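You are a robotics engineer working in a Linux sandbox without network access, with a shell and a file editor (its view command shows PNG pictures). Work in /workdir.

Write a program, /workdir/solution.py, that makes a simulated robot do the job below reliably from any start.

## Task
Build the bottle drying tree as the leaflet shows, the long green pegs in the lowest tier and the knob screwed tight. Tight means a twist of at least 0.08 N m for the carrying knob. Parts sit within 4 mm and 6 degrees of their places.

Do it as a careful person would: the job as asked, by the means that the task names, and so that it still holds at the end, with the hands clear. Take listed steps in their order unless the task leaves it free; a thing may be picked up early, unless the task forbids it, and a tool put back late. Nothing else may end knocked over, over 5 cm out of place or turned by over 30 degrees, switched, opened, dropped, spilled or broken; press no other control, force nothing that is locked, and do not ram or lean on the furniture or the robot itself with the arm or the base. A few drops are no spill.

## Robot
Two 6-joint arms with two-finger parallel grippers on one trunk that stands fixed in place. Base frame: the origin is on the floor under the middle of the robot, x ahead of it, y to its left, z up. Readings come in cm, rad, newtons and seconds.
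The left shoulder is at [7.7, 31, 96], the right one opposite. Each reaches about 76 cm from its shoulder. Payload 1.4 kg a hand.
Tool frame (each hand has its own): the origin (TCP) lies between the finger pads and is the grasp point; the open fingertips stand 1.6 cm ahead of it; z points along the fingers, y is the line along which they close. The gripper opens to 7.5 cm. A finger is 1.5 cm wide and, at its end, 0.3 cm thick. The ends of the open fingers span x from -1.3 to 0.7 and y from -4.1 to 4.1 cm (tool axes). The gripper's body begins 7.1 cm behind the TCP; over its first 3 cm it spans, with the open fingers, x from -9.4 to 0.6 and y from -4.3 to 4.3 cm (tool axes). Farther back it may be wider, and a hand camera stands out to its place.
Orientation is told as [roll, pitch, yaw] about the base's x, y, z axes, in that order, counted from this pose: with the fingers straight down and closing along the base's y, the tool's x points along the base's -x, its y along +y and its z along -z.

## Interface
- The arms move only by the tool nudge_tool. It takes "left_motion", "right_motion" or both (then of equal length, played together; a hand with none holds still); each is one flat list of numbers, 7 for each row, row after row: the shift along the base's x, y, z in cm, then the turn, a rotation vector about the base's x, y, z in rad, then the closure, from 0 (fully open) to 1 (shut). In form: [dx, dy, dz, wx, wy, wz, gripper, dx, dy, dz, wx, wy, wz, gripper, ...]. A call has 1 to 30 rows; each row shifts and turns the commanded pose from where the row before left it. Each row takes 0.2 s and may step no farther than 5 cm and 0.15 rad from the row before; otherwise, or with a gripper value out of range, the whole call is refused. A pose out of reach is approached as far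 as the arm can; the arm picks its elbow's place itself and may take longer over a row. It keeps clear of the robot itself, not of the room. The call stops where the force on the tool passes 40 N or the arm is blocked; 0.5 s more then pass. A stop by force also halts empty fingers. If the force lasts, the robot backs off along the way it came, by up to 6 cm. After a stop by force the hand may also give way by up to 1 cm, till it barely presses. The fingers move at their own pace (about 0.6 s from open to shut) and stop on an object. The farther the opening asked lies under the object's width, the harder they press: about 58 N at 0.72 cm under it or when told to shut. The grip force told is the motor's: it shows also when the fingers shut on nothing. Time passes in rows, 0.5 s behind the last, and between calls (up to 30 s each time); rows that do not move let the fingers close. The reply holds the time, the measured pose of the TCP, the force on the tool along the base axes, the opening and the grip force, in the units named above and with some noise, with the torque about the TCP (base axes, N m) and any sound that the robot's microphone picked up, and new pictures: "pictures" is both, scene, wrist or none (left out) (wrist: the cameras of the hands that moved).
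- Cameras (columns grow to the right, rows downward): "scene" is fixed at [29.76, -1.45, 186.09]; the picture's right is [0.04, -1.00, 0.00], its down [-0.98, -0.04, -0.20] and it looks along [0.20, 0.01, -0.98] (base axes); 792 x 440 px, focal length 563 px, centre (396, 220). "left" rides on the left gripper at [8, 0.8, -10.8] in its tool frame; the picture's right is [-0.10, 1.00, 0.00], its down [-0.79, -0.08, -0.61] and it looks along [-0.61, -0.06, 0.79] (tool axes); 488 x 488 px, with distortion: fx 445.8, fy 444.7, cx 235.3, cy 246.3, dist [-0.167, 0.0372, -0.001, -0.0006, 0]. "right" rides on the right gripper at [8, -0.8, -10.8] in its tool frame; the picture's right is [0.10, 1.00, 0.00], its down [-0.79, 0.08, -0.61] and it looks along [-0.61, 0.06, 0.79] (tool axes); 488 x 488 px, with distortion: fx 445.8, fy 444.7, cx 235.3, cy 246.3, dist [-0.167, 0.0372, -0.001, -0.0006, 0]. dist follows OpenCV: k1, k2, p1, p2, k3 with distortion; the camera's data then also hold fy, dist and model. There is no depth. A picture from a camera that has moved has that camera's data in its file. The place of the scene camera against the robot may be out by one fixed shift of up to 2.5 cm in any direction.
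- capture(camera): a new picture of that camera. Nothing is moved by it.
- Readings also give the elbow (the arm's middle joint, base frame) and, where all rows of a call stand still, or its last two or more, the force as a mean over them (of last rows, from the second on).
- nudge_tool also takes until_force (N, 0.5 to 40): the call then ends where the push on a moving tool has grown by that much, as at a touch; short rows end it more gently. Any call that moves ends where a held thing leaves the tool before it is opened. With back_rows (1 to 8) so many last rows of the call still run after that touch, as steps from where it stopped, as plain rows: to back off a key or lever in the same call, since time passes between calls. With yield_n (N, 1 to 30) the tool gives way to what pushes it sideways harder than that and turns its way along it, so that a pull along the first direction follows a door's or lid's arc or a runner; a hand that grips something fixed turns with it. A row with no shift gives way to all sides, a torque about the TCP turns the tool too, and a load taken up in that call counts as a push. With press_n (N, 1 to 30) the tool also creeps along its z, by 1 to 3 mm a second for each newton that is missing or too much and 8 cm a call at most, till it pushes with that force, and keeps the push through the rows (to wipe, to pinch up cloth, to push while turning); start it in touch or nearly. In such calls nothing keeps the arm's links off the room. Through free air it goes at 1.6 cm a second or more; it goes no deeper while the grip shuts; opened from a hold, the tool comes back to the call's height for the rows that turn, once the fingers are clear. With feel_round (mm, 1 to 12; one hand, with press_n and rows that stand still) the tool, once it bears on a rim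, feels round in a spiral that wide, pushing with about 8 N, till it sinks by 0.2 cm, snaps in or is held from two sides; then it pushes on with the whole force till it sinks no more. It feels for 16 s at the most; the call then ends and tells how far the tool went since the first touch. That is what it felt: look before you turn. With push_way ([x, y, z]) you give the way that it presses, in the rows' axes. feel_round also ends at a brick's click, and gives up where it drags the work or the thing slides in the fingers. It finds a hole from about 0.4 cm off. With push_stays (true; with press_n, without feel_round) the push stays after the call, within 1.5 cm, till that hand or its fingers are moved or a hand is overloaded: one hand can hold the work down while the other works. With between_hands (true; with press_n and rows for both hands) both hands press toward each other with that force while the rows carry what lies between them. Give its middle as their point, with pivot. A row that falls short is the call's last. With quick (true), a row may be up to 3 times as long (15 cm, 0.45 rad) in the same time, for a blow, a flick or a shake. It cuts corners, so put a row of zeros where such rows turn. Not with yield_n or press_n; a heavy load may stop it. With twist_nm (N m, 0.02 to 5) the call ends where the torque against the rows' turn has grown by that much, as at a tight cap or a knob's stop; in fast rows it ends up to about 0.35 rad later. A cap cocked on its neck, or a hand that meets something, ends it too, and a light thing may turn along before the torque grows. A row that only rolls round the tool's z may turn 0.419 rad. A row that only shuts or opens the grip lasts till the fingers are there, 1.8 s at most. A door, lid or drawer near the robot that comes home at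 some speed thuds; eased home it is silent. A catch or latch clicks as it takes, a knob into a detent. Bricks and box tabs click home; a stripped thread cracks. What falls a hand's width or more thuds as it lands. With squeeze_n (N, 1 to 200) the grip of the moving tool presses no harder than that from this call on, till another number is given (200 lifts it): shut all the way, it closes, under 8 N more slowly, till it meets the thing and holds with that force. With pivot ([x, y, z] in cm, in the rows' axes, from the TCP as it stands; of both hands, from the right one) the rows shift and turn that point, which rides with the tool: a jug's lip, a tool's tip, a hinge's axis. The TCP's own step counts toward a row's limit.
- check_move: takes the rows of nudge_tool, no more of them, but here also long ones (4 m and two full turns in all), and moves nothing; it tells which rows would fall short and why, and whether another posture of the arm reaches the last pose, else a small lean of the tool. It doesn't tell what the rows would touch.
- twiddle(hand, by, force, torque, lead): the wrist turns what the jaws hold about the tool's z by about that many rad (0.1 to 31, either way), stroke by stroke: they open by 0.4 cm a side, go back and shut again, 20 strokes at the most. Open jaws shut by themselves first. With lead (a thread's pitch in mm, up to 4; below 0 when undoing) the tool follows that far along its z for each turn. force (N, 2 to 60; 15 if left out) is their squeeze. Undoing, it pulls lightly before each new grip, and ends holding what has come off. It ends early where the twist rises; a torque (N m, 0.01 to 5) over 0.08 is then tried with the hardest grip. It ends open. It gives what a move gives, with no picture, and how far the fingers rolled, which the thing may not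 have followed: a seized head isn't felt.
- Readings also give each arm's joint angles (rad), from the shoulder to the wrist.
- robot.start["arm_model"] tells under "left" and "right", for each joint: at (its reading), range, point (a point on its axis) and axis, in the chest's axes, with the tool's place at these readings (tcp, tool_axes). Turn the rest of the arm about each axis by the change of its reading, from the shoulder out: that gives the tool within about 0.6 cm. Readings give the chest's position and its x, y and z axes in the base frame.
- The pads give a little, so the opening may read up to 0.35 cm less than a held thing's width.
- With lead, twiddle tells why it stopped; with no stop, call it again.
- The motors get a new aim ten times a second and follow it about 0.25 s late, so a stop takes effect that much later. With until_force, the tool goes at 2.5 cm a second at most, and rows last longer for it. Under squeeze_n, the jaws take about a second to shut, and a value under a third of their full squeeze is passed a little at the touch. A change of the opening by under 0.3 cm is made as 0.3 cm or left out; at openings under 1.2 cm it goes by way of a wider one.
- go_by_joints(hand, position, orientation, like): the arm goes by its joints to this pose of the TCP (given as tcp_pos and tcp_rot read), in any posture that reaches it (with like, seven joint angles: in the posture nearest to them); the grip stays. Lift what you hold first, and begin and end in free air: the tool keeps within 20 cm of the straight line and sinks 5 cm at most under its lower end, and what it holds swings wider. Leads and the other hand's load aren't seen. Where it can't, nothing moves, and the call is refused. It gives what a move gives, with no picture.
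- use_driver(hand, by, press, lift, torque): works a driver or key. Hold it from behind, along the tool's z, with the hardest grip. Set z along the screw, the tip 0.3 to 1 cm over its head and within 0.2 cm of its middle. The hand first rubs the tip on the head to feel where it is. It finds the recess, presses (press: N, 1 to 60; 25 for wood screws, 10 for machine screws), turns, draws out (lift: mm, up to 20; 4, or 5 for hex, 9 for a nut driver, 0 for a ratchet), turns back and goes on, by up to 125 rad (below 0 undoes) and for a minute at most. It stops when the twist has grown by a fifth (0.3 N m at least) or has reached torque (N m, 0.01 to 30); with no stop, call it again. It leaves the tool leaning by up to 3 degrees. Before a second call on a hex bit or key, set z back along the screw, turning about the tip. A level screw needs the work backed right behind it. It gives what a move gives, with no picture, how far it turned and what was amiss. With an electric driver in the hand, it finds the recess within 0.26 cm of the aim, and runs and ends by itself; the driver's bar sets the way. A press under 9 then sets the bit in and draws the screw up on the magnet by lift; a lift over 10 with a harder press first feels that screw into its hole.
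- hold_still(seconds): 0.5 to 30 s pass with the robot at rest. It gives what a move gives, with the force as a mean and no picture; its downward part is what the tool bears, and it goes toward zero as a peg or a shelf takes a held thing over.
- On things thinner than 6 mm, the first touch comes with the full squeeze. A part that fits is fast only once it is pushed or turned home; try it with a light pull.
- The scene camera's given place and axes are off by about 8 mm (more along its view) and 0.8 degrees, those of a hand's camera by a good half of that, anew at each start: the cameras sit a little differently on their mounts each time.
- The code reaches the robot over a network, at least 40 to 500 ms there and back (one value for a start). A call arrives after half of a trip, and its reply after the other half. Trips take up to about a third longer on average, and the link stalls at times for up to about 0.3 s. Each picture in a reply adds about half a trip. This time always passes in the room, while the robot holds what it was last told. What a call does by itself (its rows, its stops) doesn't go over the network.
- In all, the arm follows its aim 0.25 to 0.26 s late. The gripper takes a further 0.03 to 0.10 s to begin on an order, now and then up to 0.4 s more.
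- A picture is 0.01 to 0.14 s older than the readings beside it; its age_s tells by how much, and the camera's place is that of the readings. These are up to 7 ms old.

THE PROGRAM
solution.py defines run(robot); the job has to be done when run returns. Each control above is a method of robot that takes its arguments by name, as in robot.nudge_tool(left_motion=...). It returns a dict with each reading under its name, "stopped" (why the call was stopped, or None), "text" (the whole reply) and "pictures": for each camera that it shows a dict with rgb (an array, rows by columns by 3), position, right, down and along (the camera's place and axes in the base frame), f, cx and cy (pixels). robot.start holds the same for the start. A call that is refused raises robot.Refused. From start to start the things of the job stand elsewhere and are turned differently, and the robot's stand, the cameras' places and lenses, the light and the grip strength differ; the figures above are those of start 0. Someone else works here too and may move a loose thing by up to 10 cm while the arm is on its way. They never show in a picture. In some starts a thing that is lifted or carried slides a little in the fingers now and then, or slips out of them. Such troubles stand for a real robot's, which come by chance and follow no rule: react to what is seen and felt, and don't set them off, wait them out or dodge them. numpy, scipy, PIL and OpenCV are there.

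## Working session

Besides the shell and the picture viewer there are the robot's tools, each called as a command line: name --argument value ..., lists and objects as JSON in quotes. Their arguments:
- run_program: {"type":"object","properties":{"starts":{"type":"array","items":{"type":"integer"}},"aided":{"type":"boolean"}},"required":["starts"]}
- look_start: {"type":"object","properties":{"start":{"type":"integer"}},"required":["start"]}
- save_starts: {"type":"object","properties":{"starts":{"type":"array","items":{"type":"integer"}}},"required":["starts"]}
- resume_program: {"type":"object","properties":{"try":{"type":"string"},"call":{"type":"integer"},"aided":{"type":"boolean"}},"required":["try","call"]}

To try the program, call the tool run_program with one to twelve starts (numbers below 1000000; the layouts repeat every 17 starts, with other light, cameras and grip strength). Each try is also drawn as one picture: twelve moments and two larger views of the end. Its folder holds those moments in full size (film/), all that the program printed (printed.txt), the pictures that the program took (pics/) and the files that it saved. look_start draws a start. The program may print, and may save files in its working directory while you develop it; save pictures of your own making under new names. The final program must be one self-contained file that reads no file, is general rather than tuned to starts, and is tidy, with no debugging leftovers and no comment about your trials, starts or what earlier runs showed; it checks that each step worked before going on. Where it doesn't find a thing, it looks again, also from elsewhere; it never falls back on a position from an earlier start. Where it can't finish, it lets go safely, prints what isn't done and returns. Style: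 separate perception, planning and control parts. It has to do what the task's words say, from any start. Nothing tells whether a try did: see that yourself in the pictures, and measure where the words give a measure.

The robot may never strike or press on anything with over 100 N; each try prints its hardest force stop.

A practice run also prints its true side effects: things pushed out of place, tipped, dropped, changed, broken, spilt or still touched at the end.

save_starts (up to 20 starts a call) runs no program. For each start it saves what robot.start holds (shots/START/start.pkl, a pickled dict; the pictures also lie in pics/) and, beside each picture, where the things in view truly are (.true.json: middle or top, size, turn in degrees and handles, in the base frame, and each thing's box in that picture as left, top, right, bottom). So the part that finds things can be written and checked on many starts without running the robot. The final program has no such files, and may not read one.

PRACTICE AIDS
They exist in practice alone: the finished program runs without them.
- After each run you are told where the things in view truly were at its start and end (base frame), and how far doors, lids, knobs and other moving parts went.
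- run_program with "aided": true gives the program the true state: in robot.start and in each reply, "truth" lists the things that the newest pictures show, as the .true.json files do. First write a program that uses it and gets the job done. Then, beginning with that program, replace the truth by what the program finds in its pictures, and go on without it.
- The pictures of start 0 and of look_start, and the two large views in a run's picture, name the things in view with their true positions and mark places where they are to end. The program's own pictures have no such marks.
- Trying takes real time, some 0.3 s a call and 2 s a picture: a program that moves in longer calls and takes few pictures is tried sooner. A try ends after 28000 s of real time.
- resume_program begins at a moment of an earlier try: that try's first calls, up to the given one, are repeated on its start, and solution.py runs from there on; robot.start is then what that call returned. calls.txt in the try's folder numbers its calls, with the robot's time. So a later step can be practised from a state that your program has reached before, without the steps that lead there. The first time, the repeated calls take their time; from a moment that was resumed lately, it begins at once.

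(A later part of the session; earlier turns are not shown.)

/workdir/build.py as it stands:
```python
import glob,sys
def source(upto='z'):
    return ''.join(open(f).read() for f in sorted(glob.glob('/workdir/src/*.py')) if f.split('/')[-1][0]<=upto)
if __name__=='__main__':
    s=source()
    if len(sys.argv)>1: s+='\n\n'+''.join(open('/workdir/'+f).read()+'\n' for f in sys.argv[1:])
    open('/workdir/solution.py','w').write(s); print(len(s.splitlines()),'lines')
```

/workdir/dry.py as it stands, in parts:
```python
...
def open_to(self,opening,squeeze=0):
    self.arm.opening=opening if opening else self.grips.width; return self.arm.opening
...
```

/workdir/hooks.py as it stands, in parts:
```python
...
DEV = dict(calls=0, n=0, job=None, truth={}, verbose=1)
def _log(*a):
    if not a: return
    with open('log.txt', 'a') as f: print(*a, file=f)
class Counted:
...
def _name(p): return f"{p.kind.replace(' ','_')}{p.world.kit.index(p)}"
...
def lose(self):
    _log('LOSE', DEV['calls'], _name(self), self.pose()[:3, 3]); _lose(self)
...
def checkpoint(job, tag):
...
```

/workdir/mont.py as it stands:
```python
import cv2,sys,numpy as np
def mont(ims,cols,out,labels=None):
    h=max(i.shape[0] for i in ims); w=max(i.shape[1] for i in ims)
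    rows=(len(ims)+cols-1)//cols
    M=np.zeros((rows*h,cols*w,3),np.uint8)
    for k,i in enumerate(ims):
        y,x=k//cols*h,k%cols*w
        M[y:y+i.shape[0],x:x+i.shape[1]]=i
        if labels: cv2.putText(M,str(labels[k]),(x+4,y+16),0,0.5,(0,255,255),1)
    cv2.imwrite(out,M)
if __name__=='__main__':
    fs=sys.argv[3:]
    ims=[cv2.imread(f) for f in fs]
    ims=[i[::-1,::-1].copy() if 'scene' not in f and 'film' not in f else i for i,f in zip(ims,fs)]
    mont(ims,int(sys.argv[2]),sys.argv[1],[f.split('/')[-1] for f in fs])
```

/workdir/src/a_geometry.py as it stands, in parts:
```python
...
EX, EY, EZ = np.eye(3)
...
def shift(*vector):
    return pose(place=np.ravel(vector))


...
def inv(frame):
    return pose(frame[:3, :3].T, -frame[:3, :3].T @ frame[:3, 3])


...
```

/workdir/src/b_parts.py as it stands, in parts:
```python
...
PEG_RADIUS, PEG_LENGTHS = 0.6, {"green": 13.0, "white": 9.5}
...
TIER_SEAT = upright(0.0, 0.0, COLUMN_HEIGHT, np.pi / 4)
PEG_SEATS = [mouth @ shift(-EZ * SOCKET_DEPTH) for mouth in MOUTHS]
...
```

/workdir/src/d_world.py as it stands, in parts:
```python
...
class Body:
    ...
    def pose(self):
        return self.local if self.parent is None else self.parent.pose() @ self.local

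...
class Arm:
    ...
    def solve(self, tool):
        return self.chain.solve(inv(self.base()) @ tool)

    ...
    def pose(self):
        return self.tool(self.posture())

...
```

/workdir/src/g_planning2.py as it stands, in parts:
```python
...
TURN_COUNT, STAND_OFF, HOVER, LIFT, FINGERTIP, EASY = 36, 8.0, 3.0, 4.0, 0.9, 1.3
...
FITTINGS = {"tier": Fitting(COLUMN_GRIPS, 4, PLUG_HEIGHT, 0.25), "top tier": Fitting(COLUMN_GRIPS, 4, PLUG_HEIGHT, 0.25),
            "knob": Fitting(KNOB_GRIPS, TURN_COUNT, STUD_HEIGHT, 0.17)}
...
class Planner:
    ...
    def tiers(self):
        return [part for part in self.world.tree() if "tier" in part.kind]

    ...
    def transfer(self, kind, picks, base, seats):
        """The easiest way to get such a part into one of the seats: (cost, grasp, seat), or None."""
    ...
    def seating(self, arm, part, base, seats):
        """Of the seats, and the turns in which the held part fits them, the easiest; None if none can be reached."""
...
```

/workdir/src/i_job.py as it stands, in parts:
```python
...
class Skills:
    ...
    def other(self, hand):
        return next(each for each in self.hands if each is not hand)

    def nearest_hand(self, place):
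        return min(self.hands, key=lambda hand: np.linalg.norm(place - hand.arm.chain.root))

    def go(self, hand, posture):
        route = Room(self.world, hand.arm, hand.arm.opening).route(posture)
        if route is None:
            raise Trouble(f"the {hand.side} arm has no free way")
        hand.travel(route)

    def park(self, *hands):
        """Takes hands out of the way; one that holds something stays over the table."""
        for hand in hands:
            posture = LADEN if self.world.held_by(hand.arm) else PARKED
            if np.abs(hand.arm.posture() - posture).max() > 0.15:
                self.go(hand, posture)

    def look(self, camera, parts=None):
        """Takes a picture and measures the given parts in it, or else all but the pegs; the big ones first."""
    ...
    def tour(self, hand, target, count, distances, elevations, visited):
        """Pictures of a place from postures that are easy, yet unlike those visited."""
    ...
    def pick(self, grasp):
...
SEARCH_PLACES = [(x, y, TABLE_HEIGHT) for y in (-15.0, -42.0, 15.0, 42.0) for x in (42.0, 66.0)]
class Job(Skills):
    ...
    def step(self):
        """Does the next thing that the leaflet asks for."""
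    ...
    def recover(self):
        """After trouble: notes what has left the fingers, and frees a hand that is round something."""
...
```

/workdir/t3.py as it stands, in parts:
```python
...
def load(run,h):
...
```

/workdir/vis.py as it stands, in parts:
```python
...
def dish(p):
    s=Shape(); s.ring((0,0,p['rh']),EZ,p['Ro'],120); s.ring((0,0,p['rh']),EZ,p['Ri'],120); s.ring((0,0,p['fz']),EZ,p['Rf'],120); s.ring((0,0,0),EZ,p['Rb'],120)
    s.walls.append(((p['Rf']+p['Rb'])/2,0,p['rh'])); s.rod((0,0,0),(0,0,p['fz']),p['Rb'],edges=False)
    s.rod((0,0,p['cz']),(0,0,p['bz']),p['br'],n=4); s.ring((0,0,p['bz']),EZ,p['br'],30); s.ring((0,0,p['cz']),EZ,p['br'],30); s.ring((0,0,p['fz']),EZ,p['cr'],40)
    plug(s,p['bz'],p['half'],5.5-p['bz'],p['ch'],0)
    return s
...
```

View /workdir/v/a.png

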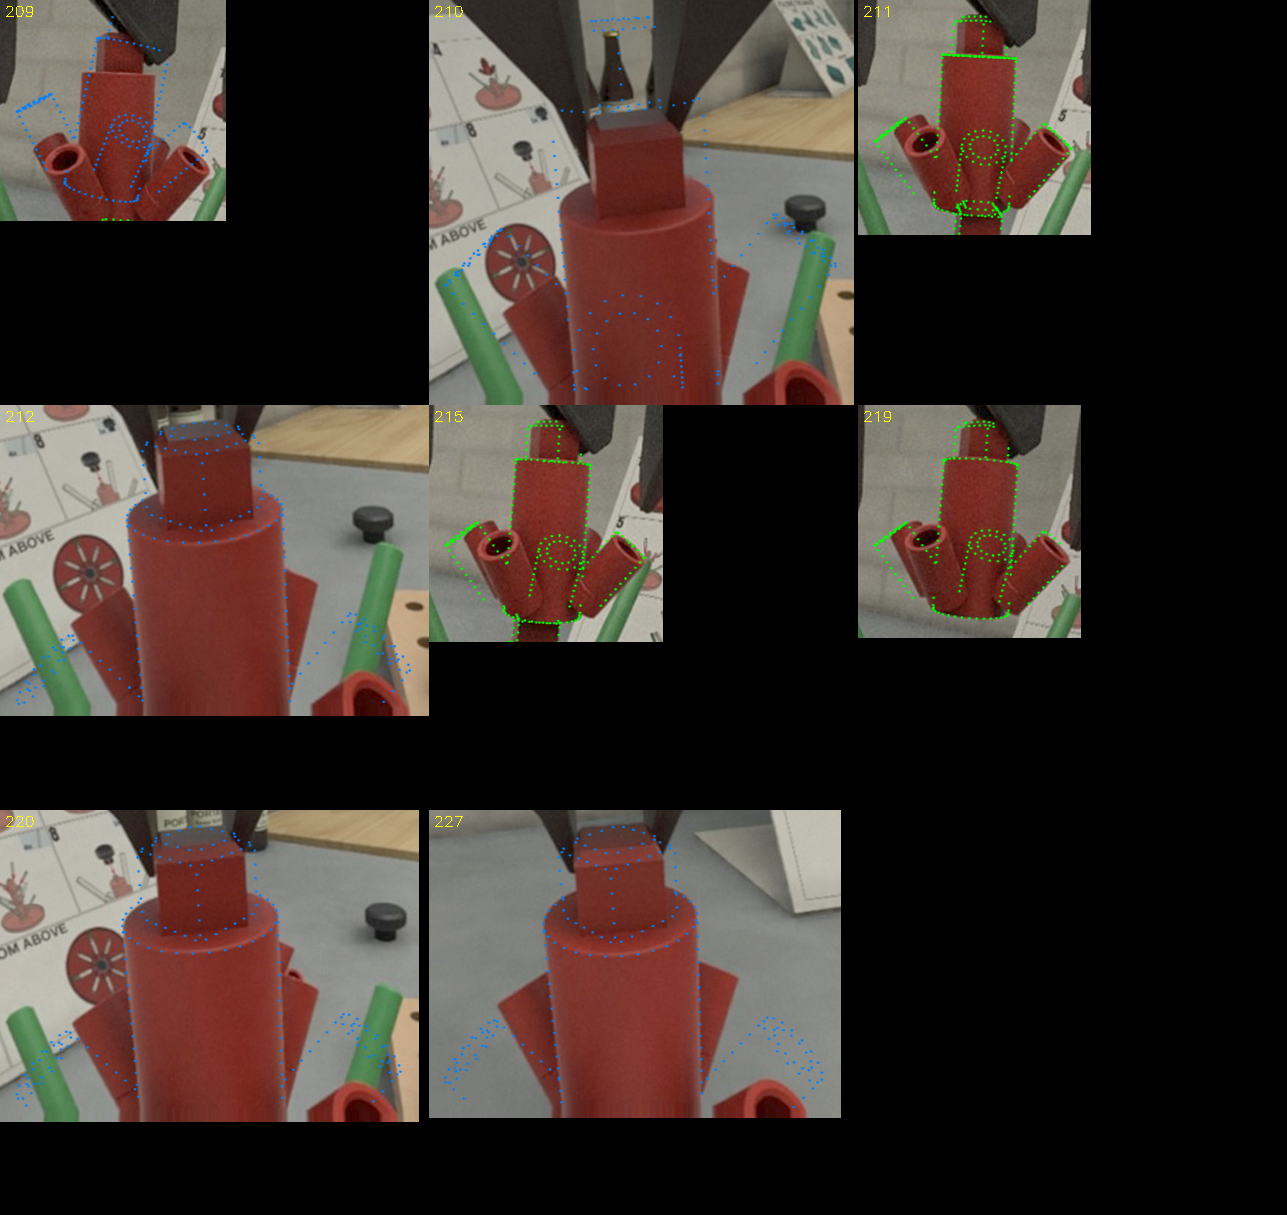

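```bash
cd /workdir && cat > x4.py <<'E'
def run(robot):
    job = Job(Counted(robot)); w = job.world
    rnd = np.random.default_rng(int(abs(robot.start['left_tcp_pos'][0]) * 100))
    job.step(); job.step()
    if not job.plan.tiers(): job.step()
    tier = job.plan.tiers()[0]
    kinds = ['green'] * 2 + ['white'] * 4 + ['green'] * 2 + ['white'] * 4 + ['tier', 'top tier', 'knob']
    call = job.rig.call
    for n, kind in enumerate(kinds):
        try:
            picks = job.plan.picks(kind)
            up = {'green': 0, 'white': 7.5 * rnd.integers(1, 3), 'tier': 0, 'top tier': 7.5, 'knob': 15}[kind]
            seats = [shift(EZ * up) @ s for s in (PEG_SEATS if kind in PEG_LENGTHS else [TIER_SEAT])]
            t = job.plan.transfer(kind, picks, tier, seats)
            if t is None: _log('NOWAY', kind); continue
            hand = job.pick(t[1]); part = t[1].part
            seat = job.plan.seating(hand.arm, part, tier, seats)
            if seat is None: seat = t[2]
            goal = hand.arm.solve(tier.pose() @ seat @ shift(EZ * (FITTINGS[kind].depth + HOVER)) @ inv(part.local))
            share = rnd.uniform(0.05, 0.9); start = part.pose()[:3, 3]; state = {}
            def cut(control, **a):
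                m = a[hand.side + '_motion']
                if 'k' not in state: state['k'] = int(share * len(m) / 7)
                for k in range(max(state['k'], 0), len(m) // 7): m[7 * k + 6] = 1 - (hand.grips.width + 1.5) / 7.5
                state['k'] -= len(m) // 7
                return call(control, **a)
            job.rig.call = cut; part.lose()
            try: job.go(hand, goal)
            except Trouble as e: _log('TROUBLE', e)
            job.rig.call = call
            hand.open_to(7.0); hand.grips = None
            job.park(hand); job.rig.call('hold_still', seconds=3)
            job.look('scene')
            _log('DROP', DEV['calls'], _name(part), round(share, 2), 'from', start, 'up', up)
            checkpoint(job, 'drop')
        except Trouble as e:
            _log('TROUBLE', DEV['calls'], e); job.recover(); job.park(*job.hands)
    for place in np.array(SEARCH_PLACES + [w.dish.pose()[:3, 3]] * 2):
        hand = job.nearest_hand(place); job.park(job.other(hand))
        for sight in job.tour(hand, place, 2, (34.0, 42.0), (45, 55, 65, 80), []): checkpoint(job, 'view ' + hand.side)
    job.park(*job.hands)
E
python3 build.py hooks.py x4.py
```

```text
2253 lines
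```

run_program --starts '[18,122,102,29]' --aided true

```text
start 18: the program ran to its end; ended at 826 s after 306 calls; force stops 0; side effects: bt peg10 on the floor; bt peg12 on the floor; bt peg23 on the floor; picture: runs/022_start18/film.png
truly, at the start (base frame, cm): drip dish middle [58.5, 0.8, 76.7], turned 94.0 degrees; tree tier middle [73.7, 22.8, 78.7], turned -14.0 degrees; long bottle peg middle [42.5, -28.3, 81.3], turned -124.0 degrees; long bottle peg middle [45.1, -24.4, 81.3], turned -124.0 degrees; long bottle peg middle [48.4, 32.1, 81.3], turned -99.0 degrees; long bottle peg middle [47.7, 27.5, 81.3], turned -99.0 degrees; tree tier middle [71.7, 36.2, 78.7], turned -6.0 degrees; short bottle peg middle [38.5, -25.6, 79.5], turned -124.0 degrees; short bottle peg middle [41.1, -21.8, 79.5], turned -124.0 degrees; short bottle peg middle [43.6, -17.9, 79.5], turned -124.0 degrees; short bottle peg middle [47.6, -20.6, 79.5], turned -124.0 degrees; top tier middle [66.9, -20.2, 78.4], turned -94.0 degrees; short bottle peg middle [42.2, 23.7, 79.5], turned -99.0 degrees; short bottle peg middle [42.9, 28.3, 79.5], turned -99.0 degrees; short bottle peg middle [43.6, 32.8, 79.5], turned -99.0 degrees; short bottle peg middle [47.0, 23.0, 79.5], turned -99.0 degrees
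truly, at the end (base frame, cm): drip dish middle [50.4, 0.3, 76.7], turned 95.0 degrees; tree tier middle [62.4, 24.8, 76.9], turned 75.0 degrees; long bottle peg middle [41.3, -19.6, 77.8], turned -163.0 degrees; long bottle peg middle [53.2, -20.0, 74.6], turned -150.0 degrees; long bottle peg middle [100.5, 48.4, 74.6], turned -140.0 degrees; long bottle peg middle [38.9, 10.8, 74.6], turned -83.0 degrees; tree tier middle [50.3, 0.2, 82.2], turned 5.0 degrees; short bottle peg middle [33.1, -5.5, 0.6], turned 153.0 degrees; short bottle peg middle [36.6, -10.8, 74.6], turned -80.0 degrees; short bottle peg middle [44.2, -10.4, 74.6], turned 50.0 degrees; top tier middle [54.5, -25.6, 77.0], turned 59.0 degrees; short bottle peg middle [50.5, 6.6, 76.2], turned 120.0 degrees; short bottle peg middle [54.2, 6.8, 75.9], turned -112.0 degrees; short bottle peg middle [54.5, 4.5, 75.1], turned -86.0 degrees; carrying knob middle [54.2, -3.0, 76.2], turned 13.0 degrees; peg block middle [44.9, 27.9, 75.6], turned -99.0 degrees

start 122: the program ran to its end; ended at 628 s after 221 calls; force stops 0; side effects: bt peg01 on the floor; bt peg00 is still touched; picture: runs/022_start122/film.png
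truly, at the start (base frame, cm): drip dish middle [65.1, 6.8, 76.7], turned 99.0 degrees; tree tier middle [67.2, 30.7, 78.7], turned -94.0 degrees; long bottle peg middle [49.2, -28.2, 81.3], turned -120.0 degrees; long bottle peg middle [51.4, -24.2, 81.3], turned -120.0 degrees; long bottle peg middle [48.4, 35.5, 81.3], turned -81.0 degrees; long bottle peg middle [49.1, 30.9, 81.3], turned -81.0 degrees; tree tier middle [59.4, 49.8, 78.7], turned -119.0 degrees; short bottle peg middle [45.0, -25.8, 79.5], turned -120.0 degrees; short bottle peg middle [47.3, -21.8, 79.5], turned -120.0 degrees; short bottle peg middle [49.6, -17.8, 79.5], turned -120.0 degrees; short bottle peg middle [53.7, -20.2, 79.5], turned -120.0 degrees; top tier middle [76.3, -16.6, 78.4], turned 105.0 degrees; short bottle peg middle [45.0, 25.6, 79.5], turned -81.0 degrees; short bottle peg middle [44.3, 30.2, 79.5], turned -81.0 degrees; short bottle peg middle [43.6, 34.7, 79.5], turned -81.0 degrees; short bottle peg middle [49.8, 26.4, 79.5], turned -81.0 degrees
truly, at the end (base frame, cm): drip dish middle [50.7, 1.2, 76.7], turned 100.0 degrees; tree tier middle [49.1, 16.9, 77.5], turned -78.0 degrees; long bottle peg middle [9.0, -10.7, 14.6], turned 108.0 degrees; long bottle peg middle [27.3, -25.1, 0.6], turned 55.0 degrees; long bottle peg middle [49.4, 33.7, 81.3], turned -83.0 degrees; long bottle peg middle [42.5, 20.6, 74.6], turned -124.0 degrees; tree tier middle [50.7, 1.2, 82.2], turned -170.0 degrees; short bottle peg middle [44.8, -22.0, 79.5], turned -111.0 degrees; short bottle peg middle [46.4, -17.7, 79.5], turned -111.0 degrees; short bottle peg middle [47.9, -13.0, 79.6], turned -122.0 degrees; short bottle peg middle [52.5, -15.1, 79.5], turned -111.0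 degrees; top tier middle [83.1, -17.9, 77.0], turned 48.0 degrees; short bottle peg middle [45.5, 24.3, 79.5], turned -82.0 degrees; short bottle peg middle [44.9, 28.9, 79.5], turned -82.0 degrees; short bottle peg middle [44.3, 33.4, 79.5], turned -82.0 degrees; short bottle peg middle [50.6, 24.7, 79.6], turned -70.0 degrees

start 102: the program ran to its end; ended at 596 s after 208 calls; force stops 0; side effects: none; picture: runs/022_start102/film.png
truly, at the start (base frame, cm): drip dish middle [56.1, -7.5, 76.7], turned 72.0 degrees; tree tier middle [69.5, 17.6, 78.7], turned -54.0 degrees; long bottle peg middle [53.5, -36.5, 81.3], turned -75.0 degrees; long bottle peg middle [52.4, -32.1, 81.3], turned -75.0 degrees; long bottle peg middle [51.6, 22.1, 81.3], turned -84.0 degrees; long bottle peg middle [52.1, 17.5, 81.3], turned -84.0 degrees; tree tier middle [56.8, 36.3, 78.7], turned 174.0 degrees; short bottle peg middle [48.9, -37.7, 79.5], turned -75.0 degrees; short bottle peg middle [47.7, -33.3, 79.5], turned -75.0 degrees; short bottle peg middle [46.6, -28.8, 79.5], turned -75.0 degrees; short bottle peg middle [51.2, -27.6, 79.5], turned -75.0 degrees; top tier middle [80.9, -36.1, 78.4], turned 134.0 degrees; short bottle peg middle [47.8, 12.4, 79.5], turned -84.0 degrees; short bottle peg middle [47.3, 17.0, 79.5], turned -84.0 degrees; short bottle peg middle [46.8, 21.5, 79.5], turned -84.0 degrees; short bottle peg middle [52.6, 12.9, 79.5], turned -84.0 degrees
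truly, at the end (base frame, cm): drip dish middle [53.0, -5.6, 76.7], turned 71.0 degrees; tree tier middle [72.5, 26.3, 76.9], turned -2.0 degrees; long bottle peg middle [53.5, -36.5, 81.3], turned -75.0 degrees; long bottle peg middle [52.4, -32.1, 81.3], turned -75.0 degrees; long bottle peg middle [51.9, 20.2, 81.3], turned -91.0 degrees; long bottle peg middle [44.7, 8.0, 76.1], turned -85.0 degrees; tree tier middle [53.0, -5.6, 82.2], turned 159.0 degrees; short bottle peg middle [48.9, -37.7, 79.5], turned -75.0 degrees; short bottle peg middle [47.7, -33.3, 79.5], turned -75.0 degrees; short bottle peg middle [46.6, -28.8, 79.5], turned -75.0 degrees; short bottle peg middle [51.2, -27.6, 79.5], turned -75.0 degrees; top tier middle [80.9, -36.1, 78.4], turned 134.0 degrees; short bottle peg middle [46.9, 11.0, 79.5], turned -91.0 degrees; short bottle peg middle [47.0, 15.6, 79.5], turned -91.0 degrees; short bottle peg middle [47.1, 20.2, 79.5], turned -91.0 degrees; short bottle peg middle [51.5, 10.7, 79.6], turned -80.0 degrees

start 29: the program ran to its end; ended at 851 s after 313 calls; force stops 0; side effects: bt peg03 on the floor; bt peg21 on the floor; picture: runs/022_start29/film.png
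truly, at the start (base frame, cm): drip dish middle [58.7, -3.2, 76.7], turned -109.0 degrees; tree tier middle [64.8, 22.5, 78.7], turned -27.0 degrees; long bottle peg middle [46.7, -33.5, 81.3], turned -62.0 degrees; long bottle peg middle [44.6, -29.4, 81.3], turned -62.0 degrees; long bottle peg middle [48.0, 27.9, 81.3], turned -66.0 degrees; long bottle peg middle [49.8, 23.7, 81.3], turned -66.0 degrees; tree tier middle [64.6, 44.5, 78.7], turned -27.0 degrees; short bottle peg middle [42.5, -35.7, 79.5], turned -62.0 degrees; short bottle peg middle [40.4, -31.7, 79.5], turned -62.0 degrees; short bottle peg middle [38.2, -27.6, 79.5], turned -62.0 degrees; short bottle peg middle [42.5, -25.4, 79.5], turned -62.0 degrees; top tier middle [60.5, -27.2, 78.4], turned 116.0 degrees; short bottle peg middle [47.3, 17.6, 79.5], turned -66.0 degrees; short bottle peg middle [45.4, 21.8, 79.5], turned -66.0 degrees; short bottle peg middle [43.6, 26.0, 79.5], turned -66.0 degrees; short bottle peg middle [51.7, 19.5, 79.5], turned -66.0 degrees
truly, at the end (base frame, cm): drip dish middle [50.0, -1.2, 76.7], turned -110.0 degrees; tree tier middle [55.3, 4.0, 79.2], turned -69.0 degrees; long bottle peg middle [44.8, -21.1, 74.6], turned -74.0 degrees; long bottle peg middle [41.1, -16.1, 76.1], turned -159.0 degrees; long bottle peg middle [35.3, 8.3, 74.6], turned 88.0 degrees; tree tier middle [50.0, -1.2, 82.2], turned -108.0 degrees; short bottle peg middle [43.5, -7.9, 75.1], turned -131.0 degrees; short bottle peg middle [43.2, -27.6, 77.8], turned -38.0 degrees; short bottle peg middle [38.1, -27.5, 79.6], turned -75.0 degrees; short bottle peg middle [37.2, -14.1, 74.6], turned 138.0 degrees; top tier middle [55.4, -24.9, 78.4], turned 20.0 degrees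; short bottle peg middle [40.6, 12.6, 74.6], turned -89.0 degrees; short bottle peg middle [43.3, 25.9, 79.6], turned -66.0 degrees; short bottle peg middle [44.0, 16.3, 74.6], turned -142.0 degrees; carrying knob middle [68.0, -32.3, 76.2], turned 70.0 degrees; peg block middle [42.4, -30.5, 75.6], turned -62.0 degrees
```

```bash
cd /workdir && for s in 18 122 102 29; do echo "## $s"; grep "^DROP\|^TROUBLE\|^NOWAY" runs/022_start$s/log.txt | cut -c1-90 | awk '{printf "%s | ", $0} END{print ""}' | sed 's/from \[[^]]*\]//g'; done; python3 - <<'E'
import cv2,glob
from mont import mont
ims=[]
for s in (18,122,102,29):
    f=sorted(glob.glob(f'runs/022_start{s}/pics/*_scene.png'))[-1]; ims.append(cv2.imread(f)[20:420,60:740])
mont(ims,2,'v/a.png',[18,122,102,29])
E
```

```text
## 18
DROP 92 green4 0.63  up 0 | DROP 104 green2 0.19  up 0 | DROP 117 white6 0.28  up 15.0 | DROP 130 white7 0.08  up 15.0 | DROP 143 white5 0.45  up 15.0 | DROP 156 white3 0.59  up 7.5 | DROP 168 green13 0.73  up 0 | DROP 180 green11 0.54  up 0 | DROP 192 white9 0.35  up 7.5 | DROP 204 white14 0.69  up 15.0 | DROP 216 white12 0.64  up 7.5 | DROP 228 white10 0.68  up 15.0 | DROP 240 tier15 0.26  up 0 | DROP 252 top_tier17 0.39  up 7.5 | DROP 264 knob18 0.78  up 15 | 
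## 122
DROP 89 green11 0.19  up 0 | DROP 102 green9 0.68  up 0 | TROUBLE 105 the white is not seen where it was | TROUBLE 109 the white is not seen where it was | TROUBLE 113 the white is not seen where it was | TROUBLE 117 the white is not seen where it was | DROP 130 green5 0.73  up 0 | TROUBLE 133 the green is not seen where it was | TROUBLE 137 the white is not seen where it was | TROUBLE 141 the white is not seen where it was | TROUBLE 145 the white is not seen where it was | TROUBLE 149 the white is not seen where it was | DROP 162 tier17 0.35  up 0 | DROP 174 top_tier16 0.17  up 7.5 | TROUBLE 177 the knob is not seen where it was | 
## 102
DROP 96 green5 0.52  up 0 | TROUBLE 99 the green is not seen where it was | TROUBLE 103 the white is not seen where it was | TROUBLE 107 the white is not seen where it was | TROUBLE 111 the white is not seen where it was | TROUBLE 115 the white is not seen where it was | TROUBLE 119 the green is not seen where it was | TROUBLE 123 the green is not seen where it was | TROUBLE 127 the white is not seen where it was | TROUBLE 131 the white is not seen where it was | TROUBLE 135 the white is not seen where it was | TROUBLE 139 the white is not seen where it was | DROP 152 tier16 0.27  up 0 | NOWAY top tier | DROP 164 knob18 0.57  up 15 | 
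## 29
DROP 99 green12 0.76  up 0 | DROP 112 green10 0.75  up 0 | DROP 125 white14 0.35  up 15.0 | DROP 137 white13 0.44  up 15.0 | DROP 150 white11 0.77  up 7.5 | DROP 162 white9 0.1  up 15.0 | DROP 174 green7 0.9  up 0 | DROP 186 green5 0.73  up 0 | DROP 198 white3 0.53  up 15.0 | DROP 210 white6 0.75  up 7.5 | DROP 222 white4 0.15  up 15.0 | DROP 234 white2 0.09  up 15.0 | DROP 246 tier17 0.64  up 0 | DROP 258 top_tier15 0.27  up 7.5 | DROP 270 knob18 0.05  up 15 | 
```

View /workdir/v/a.png

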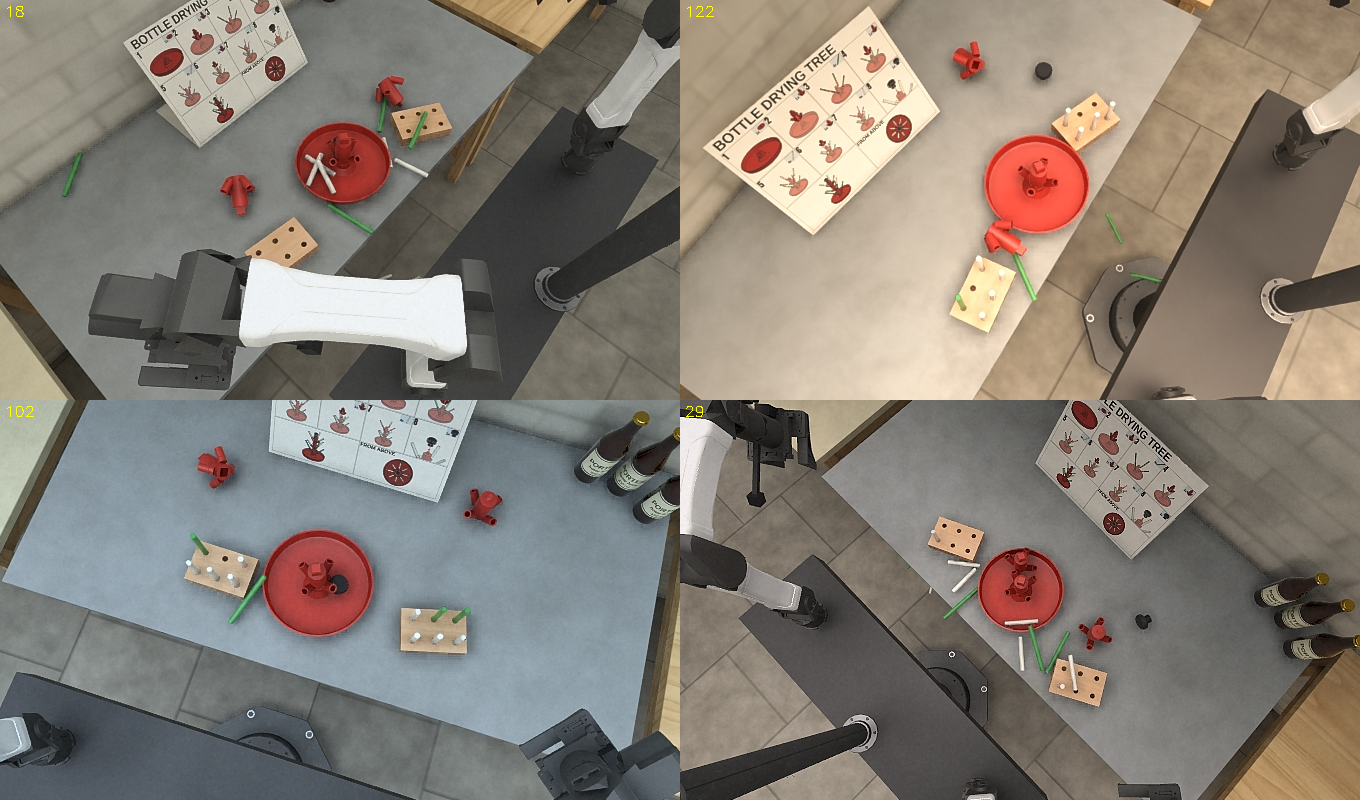

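```bash
cd /workdir && grep -B9 -A0 "^SCREW" runs/018_start29/log.txt | tail -32 | cut -c1-110; python3 - <<'E'
import json,glob,numpy as np
D={}
for d in glob.glob('shots/*'):
    t=json.load(open(d+'/pics/000_scene.true.json'))['things']
    for x in t:
        if x['name']=='top tier': D.setdefault(int(d[6:])%17,[]).append(x['centre'][:2]+[x['yaw']])
for k in (0,7,10): print(k,D[k])
import pickle
st=pickle.load(open('shots/0/start.pkl','rb')); print(np.round(st['arm_model']['left']['range'],2).tolist())
E
```

```text
   c696 knob18       ok  sh1.00 q0.65 t0.96 s0.4 mm[-0.1 -0.4  0.1] deg[ 0.1 -0.  -0. ]
   c700 dish0        ok  sh0.53 q0.82 t1.00 s0.0 mm[-0.2  0.2  0. ] deg[ 0. -0. -0.]
   c700 tier17       ok  sh0.27 q0.92 t1.00 s0.8 mm[ 0.7 -0.6  0.1] deg[-0.1 -0.   0.1]
   c700 green5       ok  sh0.79 q0.96 t1.00 s0.1 mm[ 0.  -0.2 -0. ] deg[-0.1 -0.   0.2]
   c700 green10      ok  sh0.79 q0.96 t1.00 s0.3 mm[-0.3 -0.1 -0. ] deg[-0.1  0.1 -0.1]
   c700 green12      ok  sh0.57 q0.92 t0.89 s0.2 mm[-0.3  0.1  0. ] deg[ 0.  -0.  -0.1]
SCREW 1.28 twist -0.03 followed -0.1 0 0
   c702 top_tier15   ok  sh0.30 q0.70 t1.00 s0.9 mm[ 0.2 -0.1  0.1] deg[ 0.3 -1.2  0.2]
   c702 knob18       ok  sh1.00 q0.70 t0.91 s1.4 mm[ 0.  -0.5 -0.2] deg[ 0.4 -0.1  0.1]
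   c706 dish0        ok  sh0.53 q0.81 t0.94 s0.0 mm[-0.2  0.5 -0. ] deg[ 0. -0. -0.]
   c706 tier17       ok  sh0.27 q0.92 t1.00 s1.0 mm[ 0.8 -0.7  0.1] deg[-0.1 -0.   0.1]
   c706 green5       ok  sh0.79 q0.95 t0.99 s0.1 mm[ 0.  -0.2 -0. ] deg[-0.1 -0.   0.1]
   c706 green10      ok  sh0.79 q0.96 t1.00 s0.3 mm[-0.3 -0.1  0. ] deg[-0.1  0.1 -0.1]
   c706 green12      ok  sh0.57 q0.97 t0.89 s0.1 mm[-0.3 -0.1 -0. ] deg[ 0.  -0.  -0.1]
SCREW 0.86 twist -0.01 followed -0.0 0 0
   c708 top_tier15   ok  sh0.29 q0.75 t1.00 s1.4 mm[-0.2 -0.2  0. ] deg[ 0.5 -1.4  0.2]
   c708 knob18       ok  sh1.00 q0.70 t0.92 s2.0 mm[ 0.  -0.2 -0.6] deg[-0.6  0.   0.1]
   c712 dish0        ok  sh0.52 q0.83 t0.88 s0.9 mm[-0.8 -3.6  0.8] deg[ 0. -0.  0.]
   c712 tier17       ok  sh0.27 q0.53 t1.00 s5.3 mm[-0.5 -1.2  0.2] deg[-0.1 -1.2 -6.1]
   c712 green5       BAD sh0.79 q0.15 t0.00 s0.3 mm[-0.3 -0.4  0. ] deg[-0.1  0.1  0.5]
   c712 green10      BAD sh0.79 q0.42 t0.00 s5.1 mm[-0.1 -1.7  0.2] deg[-0.3 -0.4 -2.8]
   c712 green12      BAD sh0.29 q0.52 t0.00 s2.3 mm[ 1.6  0.5 -0.1] deg[0.  0.2 2.1]
SCREW 0.66 twist 0.24 followed -4.9 1 0
   c714 top_tier15   ok  sh0.34 q0.51 t1.00 s1.2 mm[-1.2  0.2 -0.2] deg[ 0.5  0.2 -0.1]
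   c714 knob18       ok  sh1.00 q0.70 t0.96 s0.8 mm[ 0.  -0.3 -0.2] deg[-0.1  0.   0.3]
   c718 dish0        ok  sh0.52 q0.78 t0.87 s1.5 mm[-0.1 -5.   1. ] deg[0. 0. 0.]
   c718 tier17       ok  sh0.26 q0.71 t1.00 s10.7 mm[-1.7 -2.8  0.4] deg[-0.3 -0.5 -3.2]
   c718 green5       BAD sh0.79 q0.39 t0.00 s3.7 mm[-1.3 -1.3  0.1] deg[-0.   0.2  1.3]
   c718 green7       ok  sh0.17 q0.78 t1.00 s0.9 mm[ 0.3 -1.  -0. ] deg[-0.2  0.2  1.1]
   c718 green10      ok  sh0.79 q0.89 t0.98 s20.9 mm[ 1.  -2.5  0.3] deg[-1.2 -0.9 -2.8]
   c718 green12      BAD sh0.15 q0.97 t0.00 s1.5 mm[-0.8 -0.2  0. ] deg[ 0.  -0.1 -0.3]
SCREW 0.37 twist 0.3 followed -3.8 2 0
0 [[80.9, -36.1, 134.0], [80.9, -36.1, 134.0], [80.9, -36.1, 134.0], [80.9, -36.1, 134.0], [80.9, -36.1, 134.0]]
7 [[82.1, -36.4, 63.0], [82.1, -36.4, 63.0], [82.1, -36.4, 63.0]]
10 [[68.2, -31.6, 160.0], [68.2, -31.6, 160.0], [68.2, -31.6, 160.0], [68.2, -31.6, 160.0]]
[[-2.58, 3.02], [-1.54, 2.06], [0.0, 0.0], [0.03, 3.05], [-1.54, 1.54], [0.03, 3.11], [-2.06, 2.06]]
```

```bash
cd /workdir && python3 - <<'E'
import json,glob
for s in (18,122,102,29):
    L=open(f'runs/022_start{s}/truth.txt').read().strip().split('\n'); c,t=L[-1].split(' ',1); t=json.loads(t)
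    print('##',s,c,[ (x['name'][:6],x['centre'],x['yaw'],x['tilt']) for x in t if x['tilt']>8 or 'knob' in x['name']])
E
tail -3 runs/022_start18/log.txt; ls runs/022_start18/ck | sort -n | tr '\n' ' '; cat dry.py
```

```text
## 18 264 [('tree t', [62.4, 24.8, 76.9], 75.0, 116), ('long b', [41.3, -19.6, 77.8], -163.0, 90), ('long b', [53.2, -20.0, 74.6], -150.0, 90), ('long b', [100.5, 48.4, 74.6], -140.0, 90), ('long b', [38.9, 10.8, 74.6], -83.0, 90), ('short ', [33.1, -5.5, 0.6], 153.0, 90), ('short ', [36.6, -10.8, 74.6], -80.0, 90), ('short ', [44.2, -10.4, 74.6], 50.0, 90), ('top ti', [54.5, -25.6, 77.0], 59.0, 116), ('short ', [50.5, 6.6, 76.2], 120.0, 75), ('short ', [54.2, 6.8, 75.9], -112.0, 80), ('short ', [54.5, 4.5, 75.1], -86.0, 90), ('carryi', [54.2, -3.0, 76.2], 13.0, 0)]
## 122 174 [('tree t', [49.1, 16.9, 77.5], -78.0, 102), ('long b', [9.0, -10.7, 14.6], 108.0, 90), ('long b', [27.3, -25.1, 0.6], 55.0, 90), ('long b', [42.5, 20.6, 74.6], -124.0, 90), ('top ti', [83.1, -17.9, 77.0], 48.0, 116)]
## 102 164 [('tree t', [72.5, 26.3, 76.9], -2.0, 116), ('long b', [44.7, 8.0, 76.1], -85.0, 104)]
## 29 270 [('long b', [44.8, -21.1, 74.6], -74.0, 90), ('long b', [41.1, -16.1, 76.1], -159.0, 104), ('long b', [35.3, 8.3, 74.6], 88.0, 90), ('short ', [43.5, -7.9, 75.1], -131.0, 90), ('short ', [43.2, -27.6, 77.8], -38.0, 90), ('short ', [37.2, -14.1, 74.6], 138.0, 90), ('short ', [40.6, 12.6, 74.6], -89.0, 90), ('short ', [44.0, 16.3, 74.6], -142.0, 90), ('carryi', [68.0, -32.3, 76.2], 70.0, 90)]
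   c305 rack1        ok  sh0.92 q0.96 t0.91 s0.6 mm[-0.1  0.3 -0.1] deg[-0.1  0.   0. ]
   c305 tier16       ok  sh0.85 q0.88 t0.93 s0.8 mm[ 0.2 -0.1  0.1] deg[-0.  0.  0.]
== CHECKPOINT 305 view left t=819.1 cpu=30
92.pkl 104.pkl 117.pkl 130.pkl 143.pkl 156.pkl 168.pkl 180.pkl 192.pkl 204.pkl 216.pkl 228.pkl 240.pkl 252.pkl 264.pkl 266.pkl 268.pkl 270.pkl 272.pkl 274.pkl 276.pkl 278.pkl 280.pkl 283.pkl 285.pkl 287.pkl 289.pkl 291.pkl 293.pkl 295.pkl 297.pkl 299.pkl 301.pkl 303.pkl 305.pkl """Kinematic dry run: no pictures, perfect arms; tests the planning logic."""
import build, json, sys, time
exec(build.source('z')); exec(open('hooks.py').read().split('_measure =')[0])
src=open('t22.py').read()
LOG=[]
def _log(*a):
    if a and a[0] in ('BRING','FETCH','MOVE','STROKE','TROUBLE'): LOG.append(' '.join(str(np.round(x,1)) if isinstance(x,(float,np.ndarray)) else str(x) for x in a))
def checkpoint(*a): pass
def layout(n):
    import os
    if os.path.exists('layouts.pkl'): return pickle.load(open('layouts.pkl','rb'))[n]
    L={}
    for k in range(17):
        st=pickle.load(open(f'shots/{k}/start.pkl','rb')); w=World(st); S=Stock(w); S.gather(Sight(w,w.scene_camera,st['pictures']['scene']))
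        T=json.load(open(f'shots/{k}/pics/000_scene.true.json'))['things']; TT=[t for t in T if 'tier' in t['name']]
        off=np.median([min((np.array(t['centre'][:2])-p.pose()[:2,3] for t in TT),key=np.linalg.norm) for p in w.of_kind('bare tier')],0)
        o=[({'drip dish':'dish','tree tier':'tier','top tier':'top tier'}[t['name']],*t['centre'][:2],np.radians(t['yaw'])) for t in T if 'peg' not in t['name'] and 'knob' not in t['name']]
        o+=[(p.kind,*(p.pose()[:2,3]+off),heading(p.pose())) for p in w.of_kind('rack','knob')]
        L[k]=o; print(k,[(a[0],round(a[1]),round(a[2])) for a in o if a[0] in('rack','knob')])
    pickle.dump(L,open('layouts.pkl','wb')); return L[n]
class FakeFit: sound=True; share=1
class FakeSight:
    class D(dict):
        def __missing__(s,k): return FakeFit
    fits=D()
    def measure(s,p): return True
    def find_turn(s,*a): pass
STAT={}
_route=Room.route
def route(self,goal):
    r=_route(self,goal)
    if r is None:
        import traceback; E=np.array([self.arm.posture(),goal]); LOG.append('TROUBLE x ROUTE '+'>'.join(f.name for f in traceback.extract_stack()[-4:-1])+f' {self.clearance(E)} {self.arm.tool(E)[:,:3,3].round().tolist()} {E[1]}')
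    return r
Room.route=route
def follow(self,postures,free=True):
    arm=self.arm; P=np.array(postures); room=Room(arm.world,arm,arm.opening)
    STAT['slack']=min(STAT.get('slack',9),room.slack(P).min()); STAT['rows']=STAT.get('rows',0)+len(P)+4
    if room.slack(P).min()<-0.02:
        import traceback; LOG.append('TROUBLE x SLACK '+'>'.join(f.name for f in traceback.extract_stack()[-5:-1])+str(P[room.slack(P).argmin()]))
    room.obstacles=next(a for a in arm.world.arms.values() if a is not arm).solids(); hand=len(room.balls[5])
    links=arm.base()@np.array(arm.chain.links(P)); C=np.concatenate([room.balls[k][:,:3]@links[k,:,:3,:3].swapaxes(1,2)+links[k,:,None,:3,3] for k in room.balls],1)
    n=len(room.radii)-(len(balls_of(arm.world.held_by(arm).shape.solids)) if arm.world.held_by(arm) else 0)
    STAT['apart']=min(STAT.get('apart',9),room.obstacles.clearance(C[:,:n],room.radii[:n],9).min())
    arm.reading=P[-1].copy(); arm.terms=arm.error_terms(arm.reading,arm.drive)
_wp=watching_post
def watching_post(world,arm,target,marks,other=None):
    q=_wp(world,arm,target,marks,other)
    if q is None: LOG.append('TROUBLE x NOPOST'); return q
    eye=(arm.tool(q)@arm.camera.local)[:3,3]; bl=sum((e.solids() for e in world.arms.values() if e is not arm),world.solids())
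    STAT.setdefault('post',[]).append((np.linalg.norm(eye-target),bl.hide(marks+1.2*unit(eye-target),eye).mean(),abs(unit(eye-target)@unit(other-target))))
    return q
def open_to(self,opening,squeeze=0):
    self.arm.opening=opening if opening else self.grips.width; return self.arm.opening
Hand.follow=follow; Hand.open_to=open_to; Rig.sight=lambda s,n: FakeSight()
Job.take_stock=lambda s: s.park(*s.hands)
def screw(s,knob):
    st=s.plan.stroke(knob)
    if st is None: raise Trouble('no stroke')
    _log('STROKE',np.degrees(st[1]))
Job.screw=screw
def make(n,seed=0):
    st=pickle.load(open(f'shots/{n}/start.pkl','rb'))
    class R: start=st
    job=Job(R); w=job.world; rng=np.random.default_rng(seed*100+n); free=list(w.kit); off=rng.uniform(-2,2,2)*(seed>0)
    L=layout(n); moved=rng.integers(len(L)) if seed else -1
    for i,(kind,x,y,yaw) in sorted(enumerate(L),key=lambda e:e[0]==moved):
        p=next(p for p in free if p.kind=={'dish':'bare dish','tier':'bare tier','top tier':'bare tier'}.get(kind,kind)); free.remove(p); p.kind=kind
        if seed and kind!='rack': yaw=rng.uniform(0,6.3)
        d=off
        if i==moved:
            for _ in range(50):
                a=rng.uniform(0,6.3); d=off+rng.uniform(5,10)*np.array([np.cos(a),np.sin(a)]); T=w.table.pose()@upright(x+d[0],y+d[1],0,yaw)
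                if w.solids().clearance(carry(T,p.shape.outline(50*EZ)[0]),np.zeros(1)).min()>1.5 and 36<x+d[0]-p.shape.girth/2 and np.hypot(x+d[0]-6,abs(y+d[1])-30)<70: break
            else: d=off
        p.attach(w.table,upright(x+d[0],y+d[1],0,yaw),0.0)
    for r in w.of_kind('rack'):
        P=sorted(w.on(r),key=lambda p:-p.pose()[0,3]//3*100-p.pose()[1,3]*np.sign(r.pose()[1,3]))
        for i,p in enumerate(P): p.kind='green' if i<2 else 'white'
    for a in w.arms.values(): a.errors[:]=0; a._moved_to(PARKED.copy())
    return job
if __name__=='__main__':
    seed=int(sys.argv[1]); print_=print; print=lambda *a:None
    for n in map(int,sys.argv[2:]):
        LOG.clear(); STAT.clear(); t=time.process_time(); job=make(n,seed); job.inspect=lambda: None; job.build()
        print_(f"== {n}/{seed} tight={job.tight} moves={sum(l.startswith('MOVE') for l in LOG)} rows={STAT.get('rows')} slack={STAT.get('slack',0):.2f} home={job.world.dish.pose()[:2,3].round()} apart={STAT.get('apart',0):.1f} post={np.max(STAT.get('post',[[0]]),0)} cpu={time.process_time()-t:.0f}",
               [l for l in LOG if l.startswith(('FETCH','STROKE'))],'maxcost',max([float(l.split('(')[-1].split(')')[0]) if 0 else float(l.split('float64(')[1].split(')')[0]) for l in LOG if l.startswith('BRING') and 'float64' in l] or [0]),sorted(set(l.split(' ',2)[2] for l in LOG if l.startswith('TROUBLE'))),flush=True)
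        open(f'dry/{seed}_{n}.txt','w').write('\n'.join(LOG))
```

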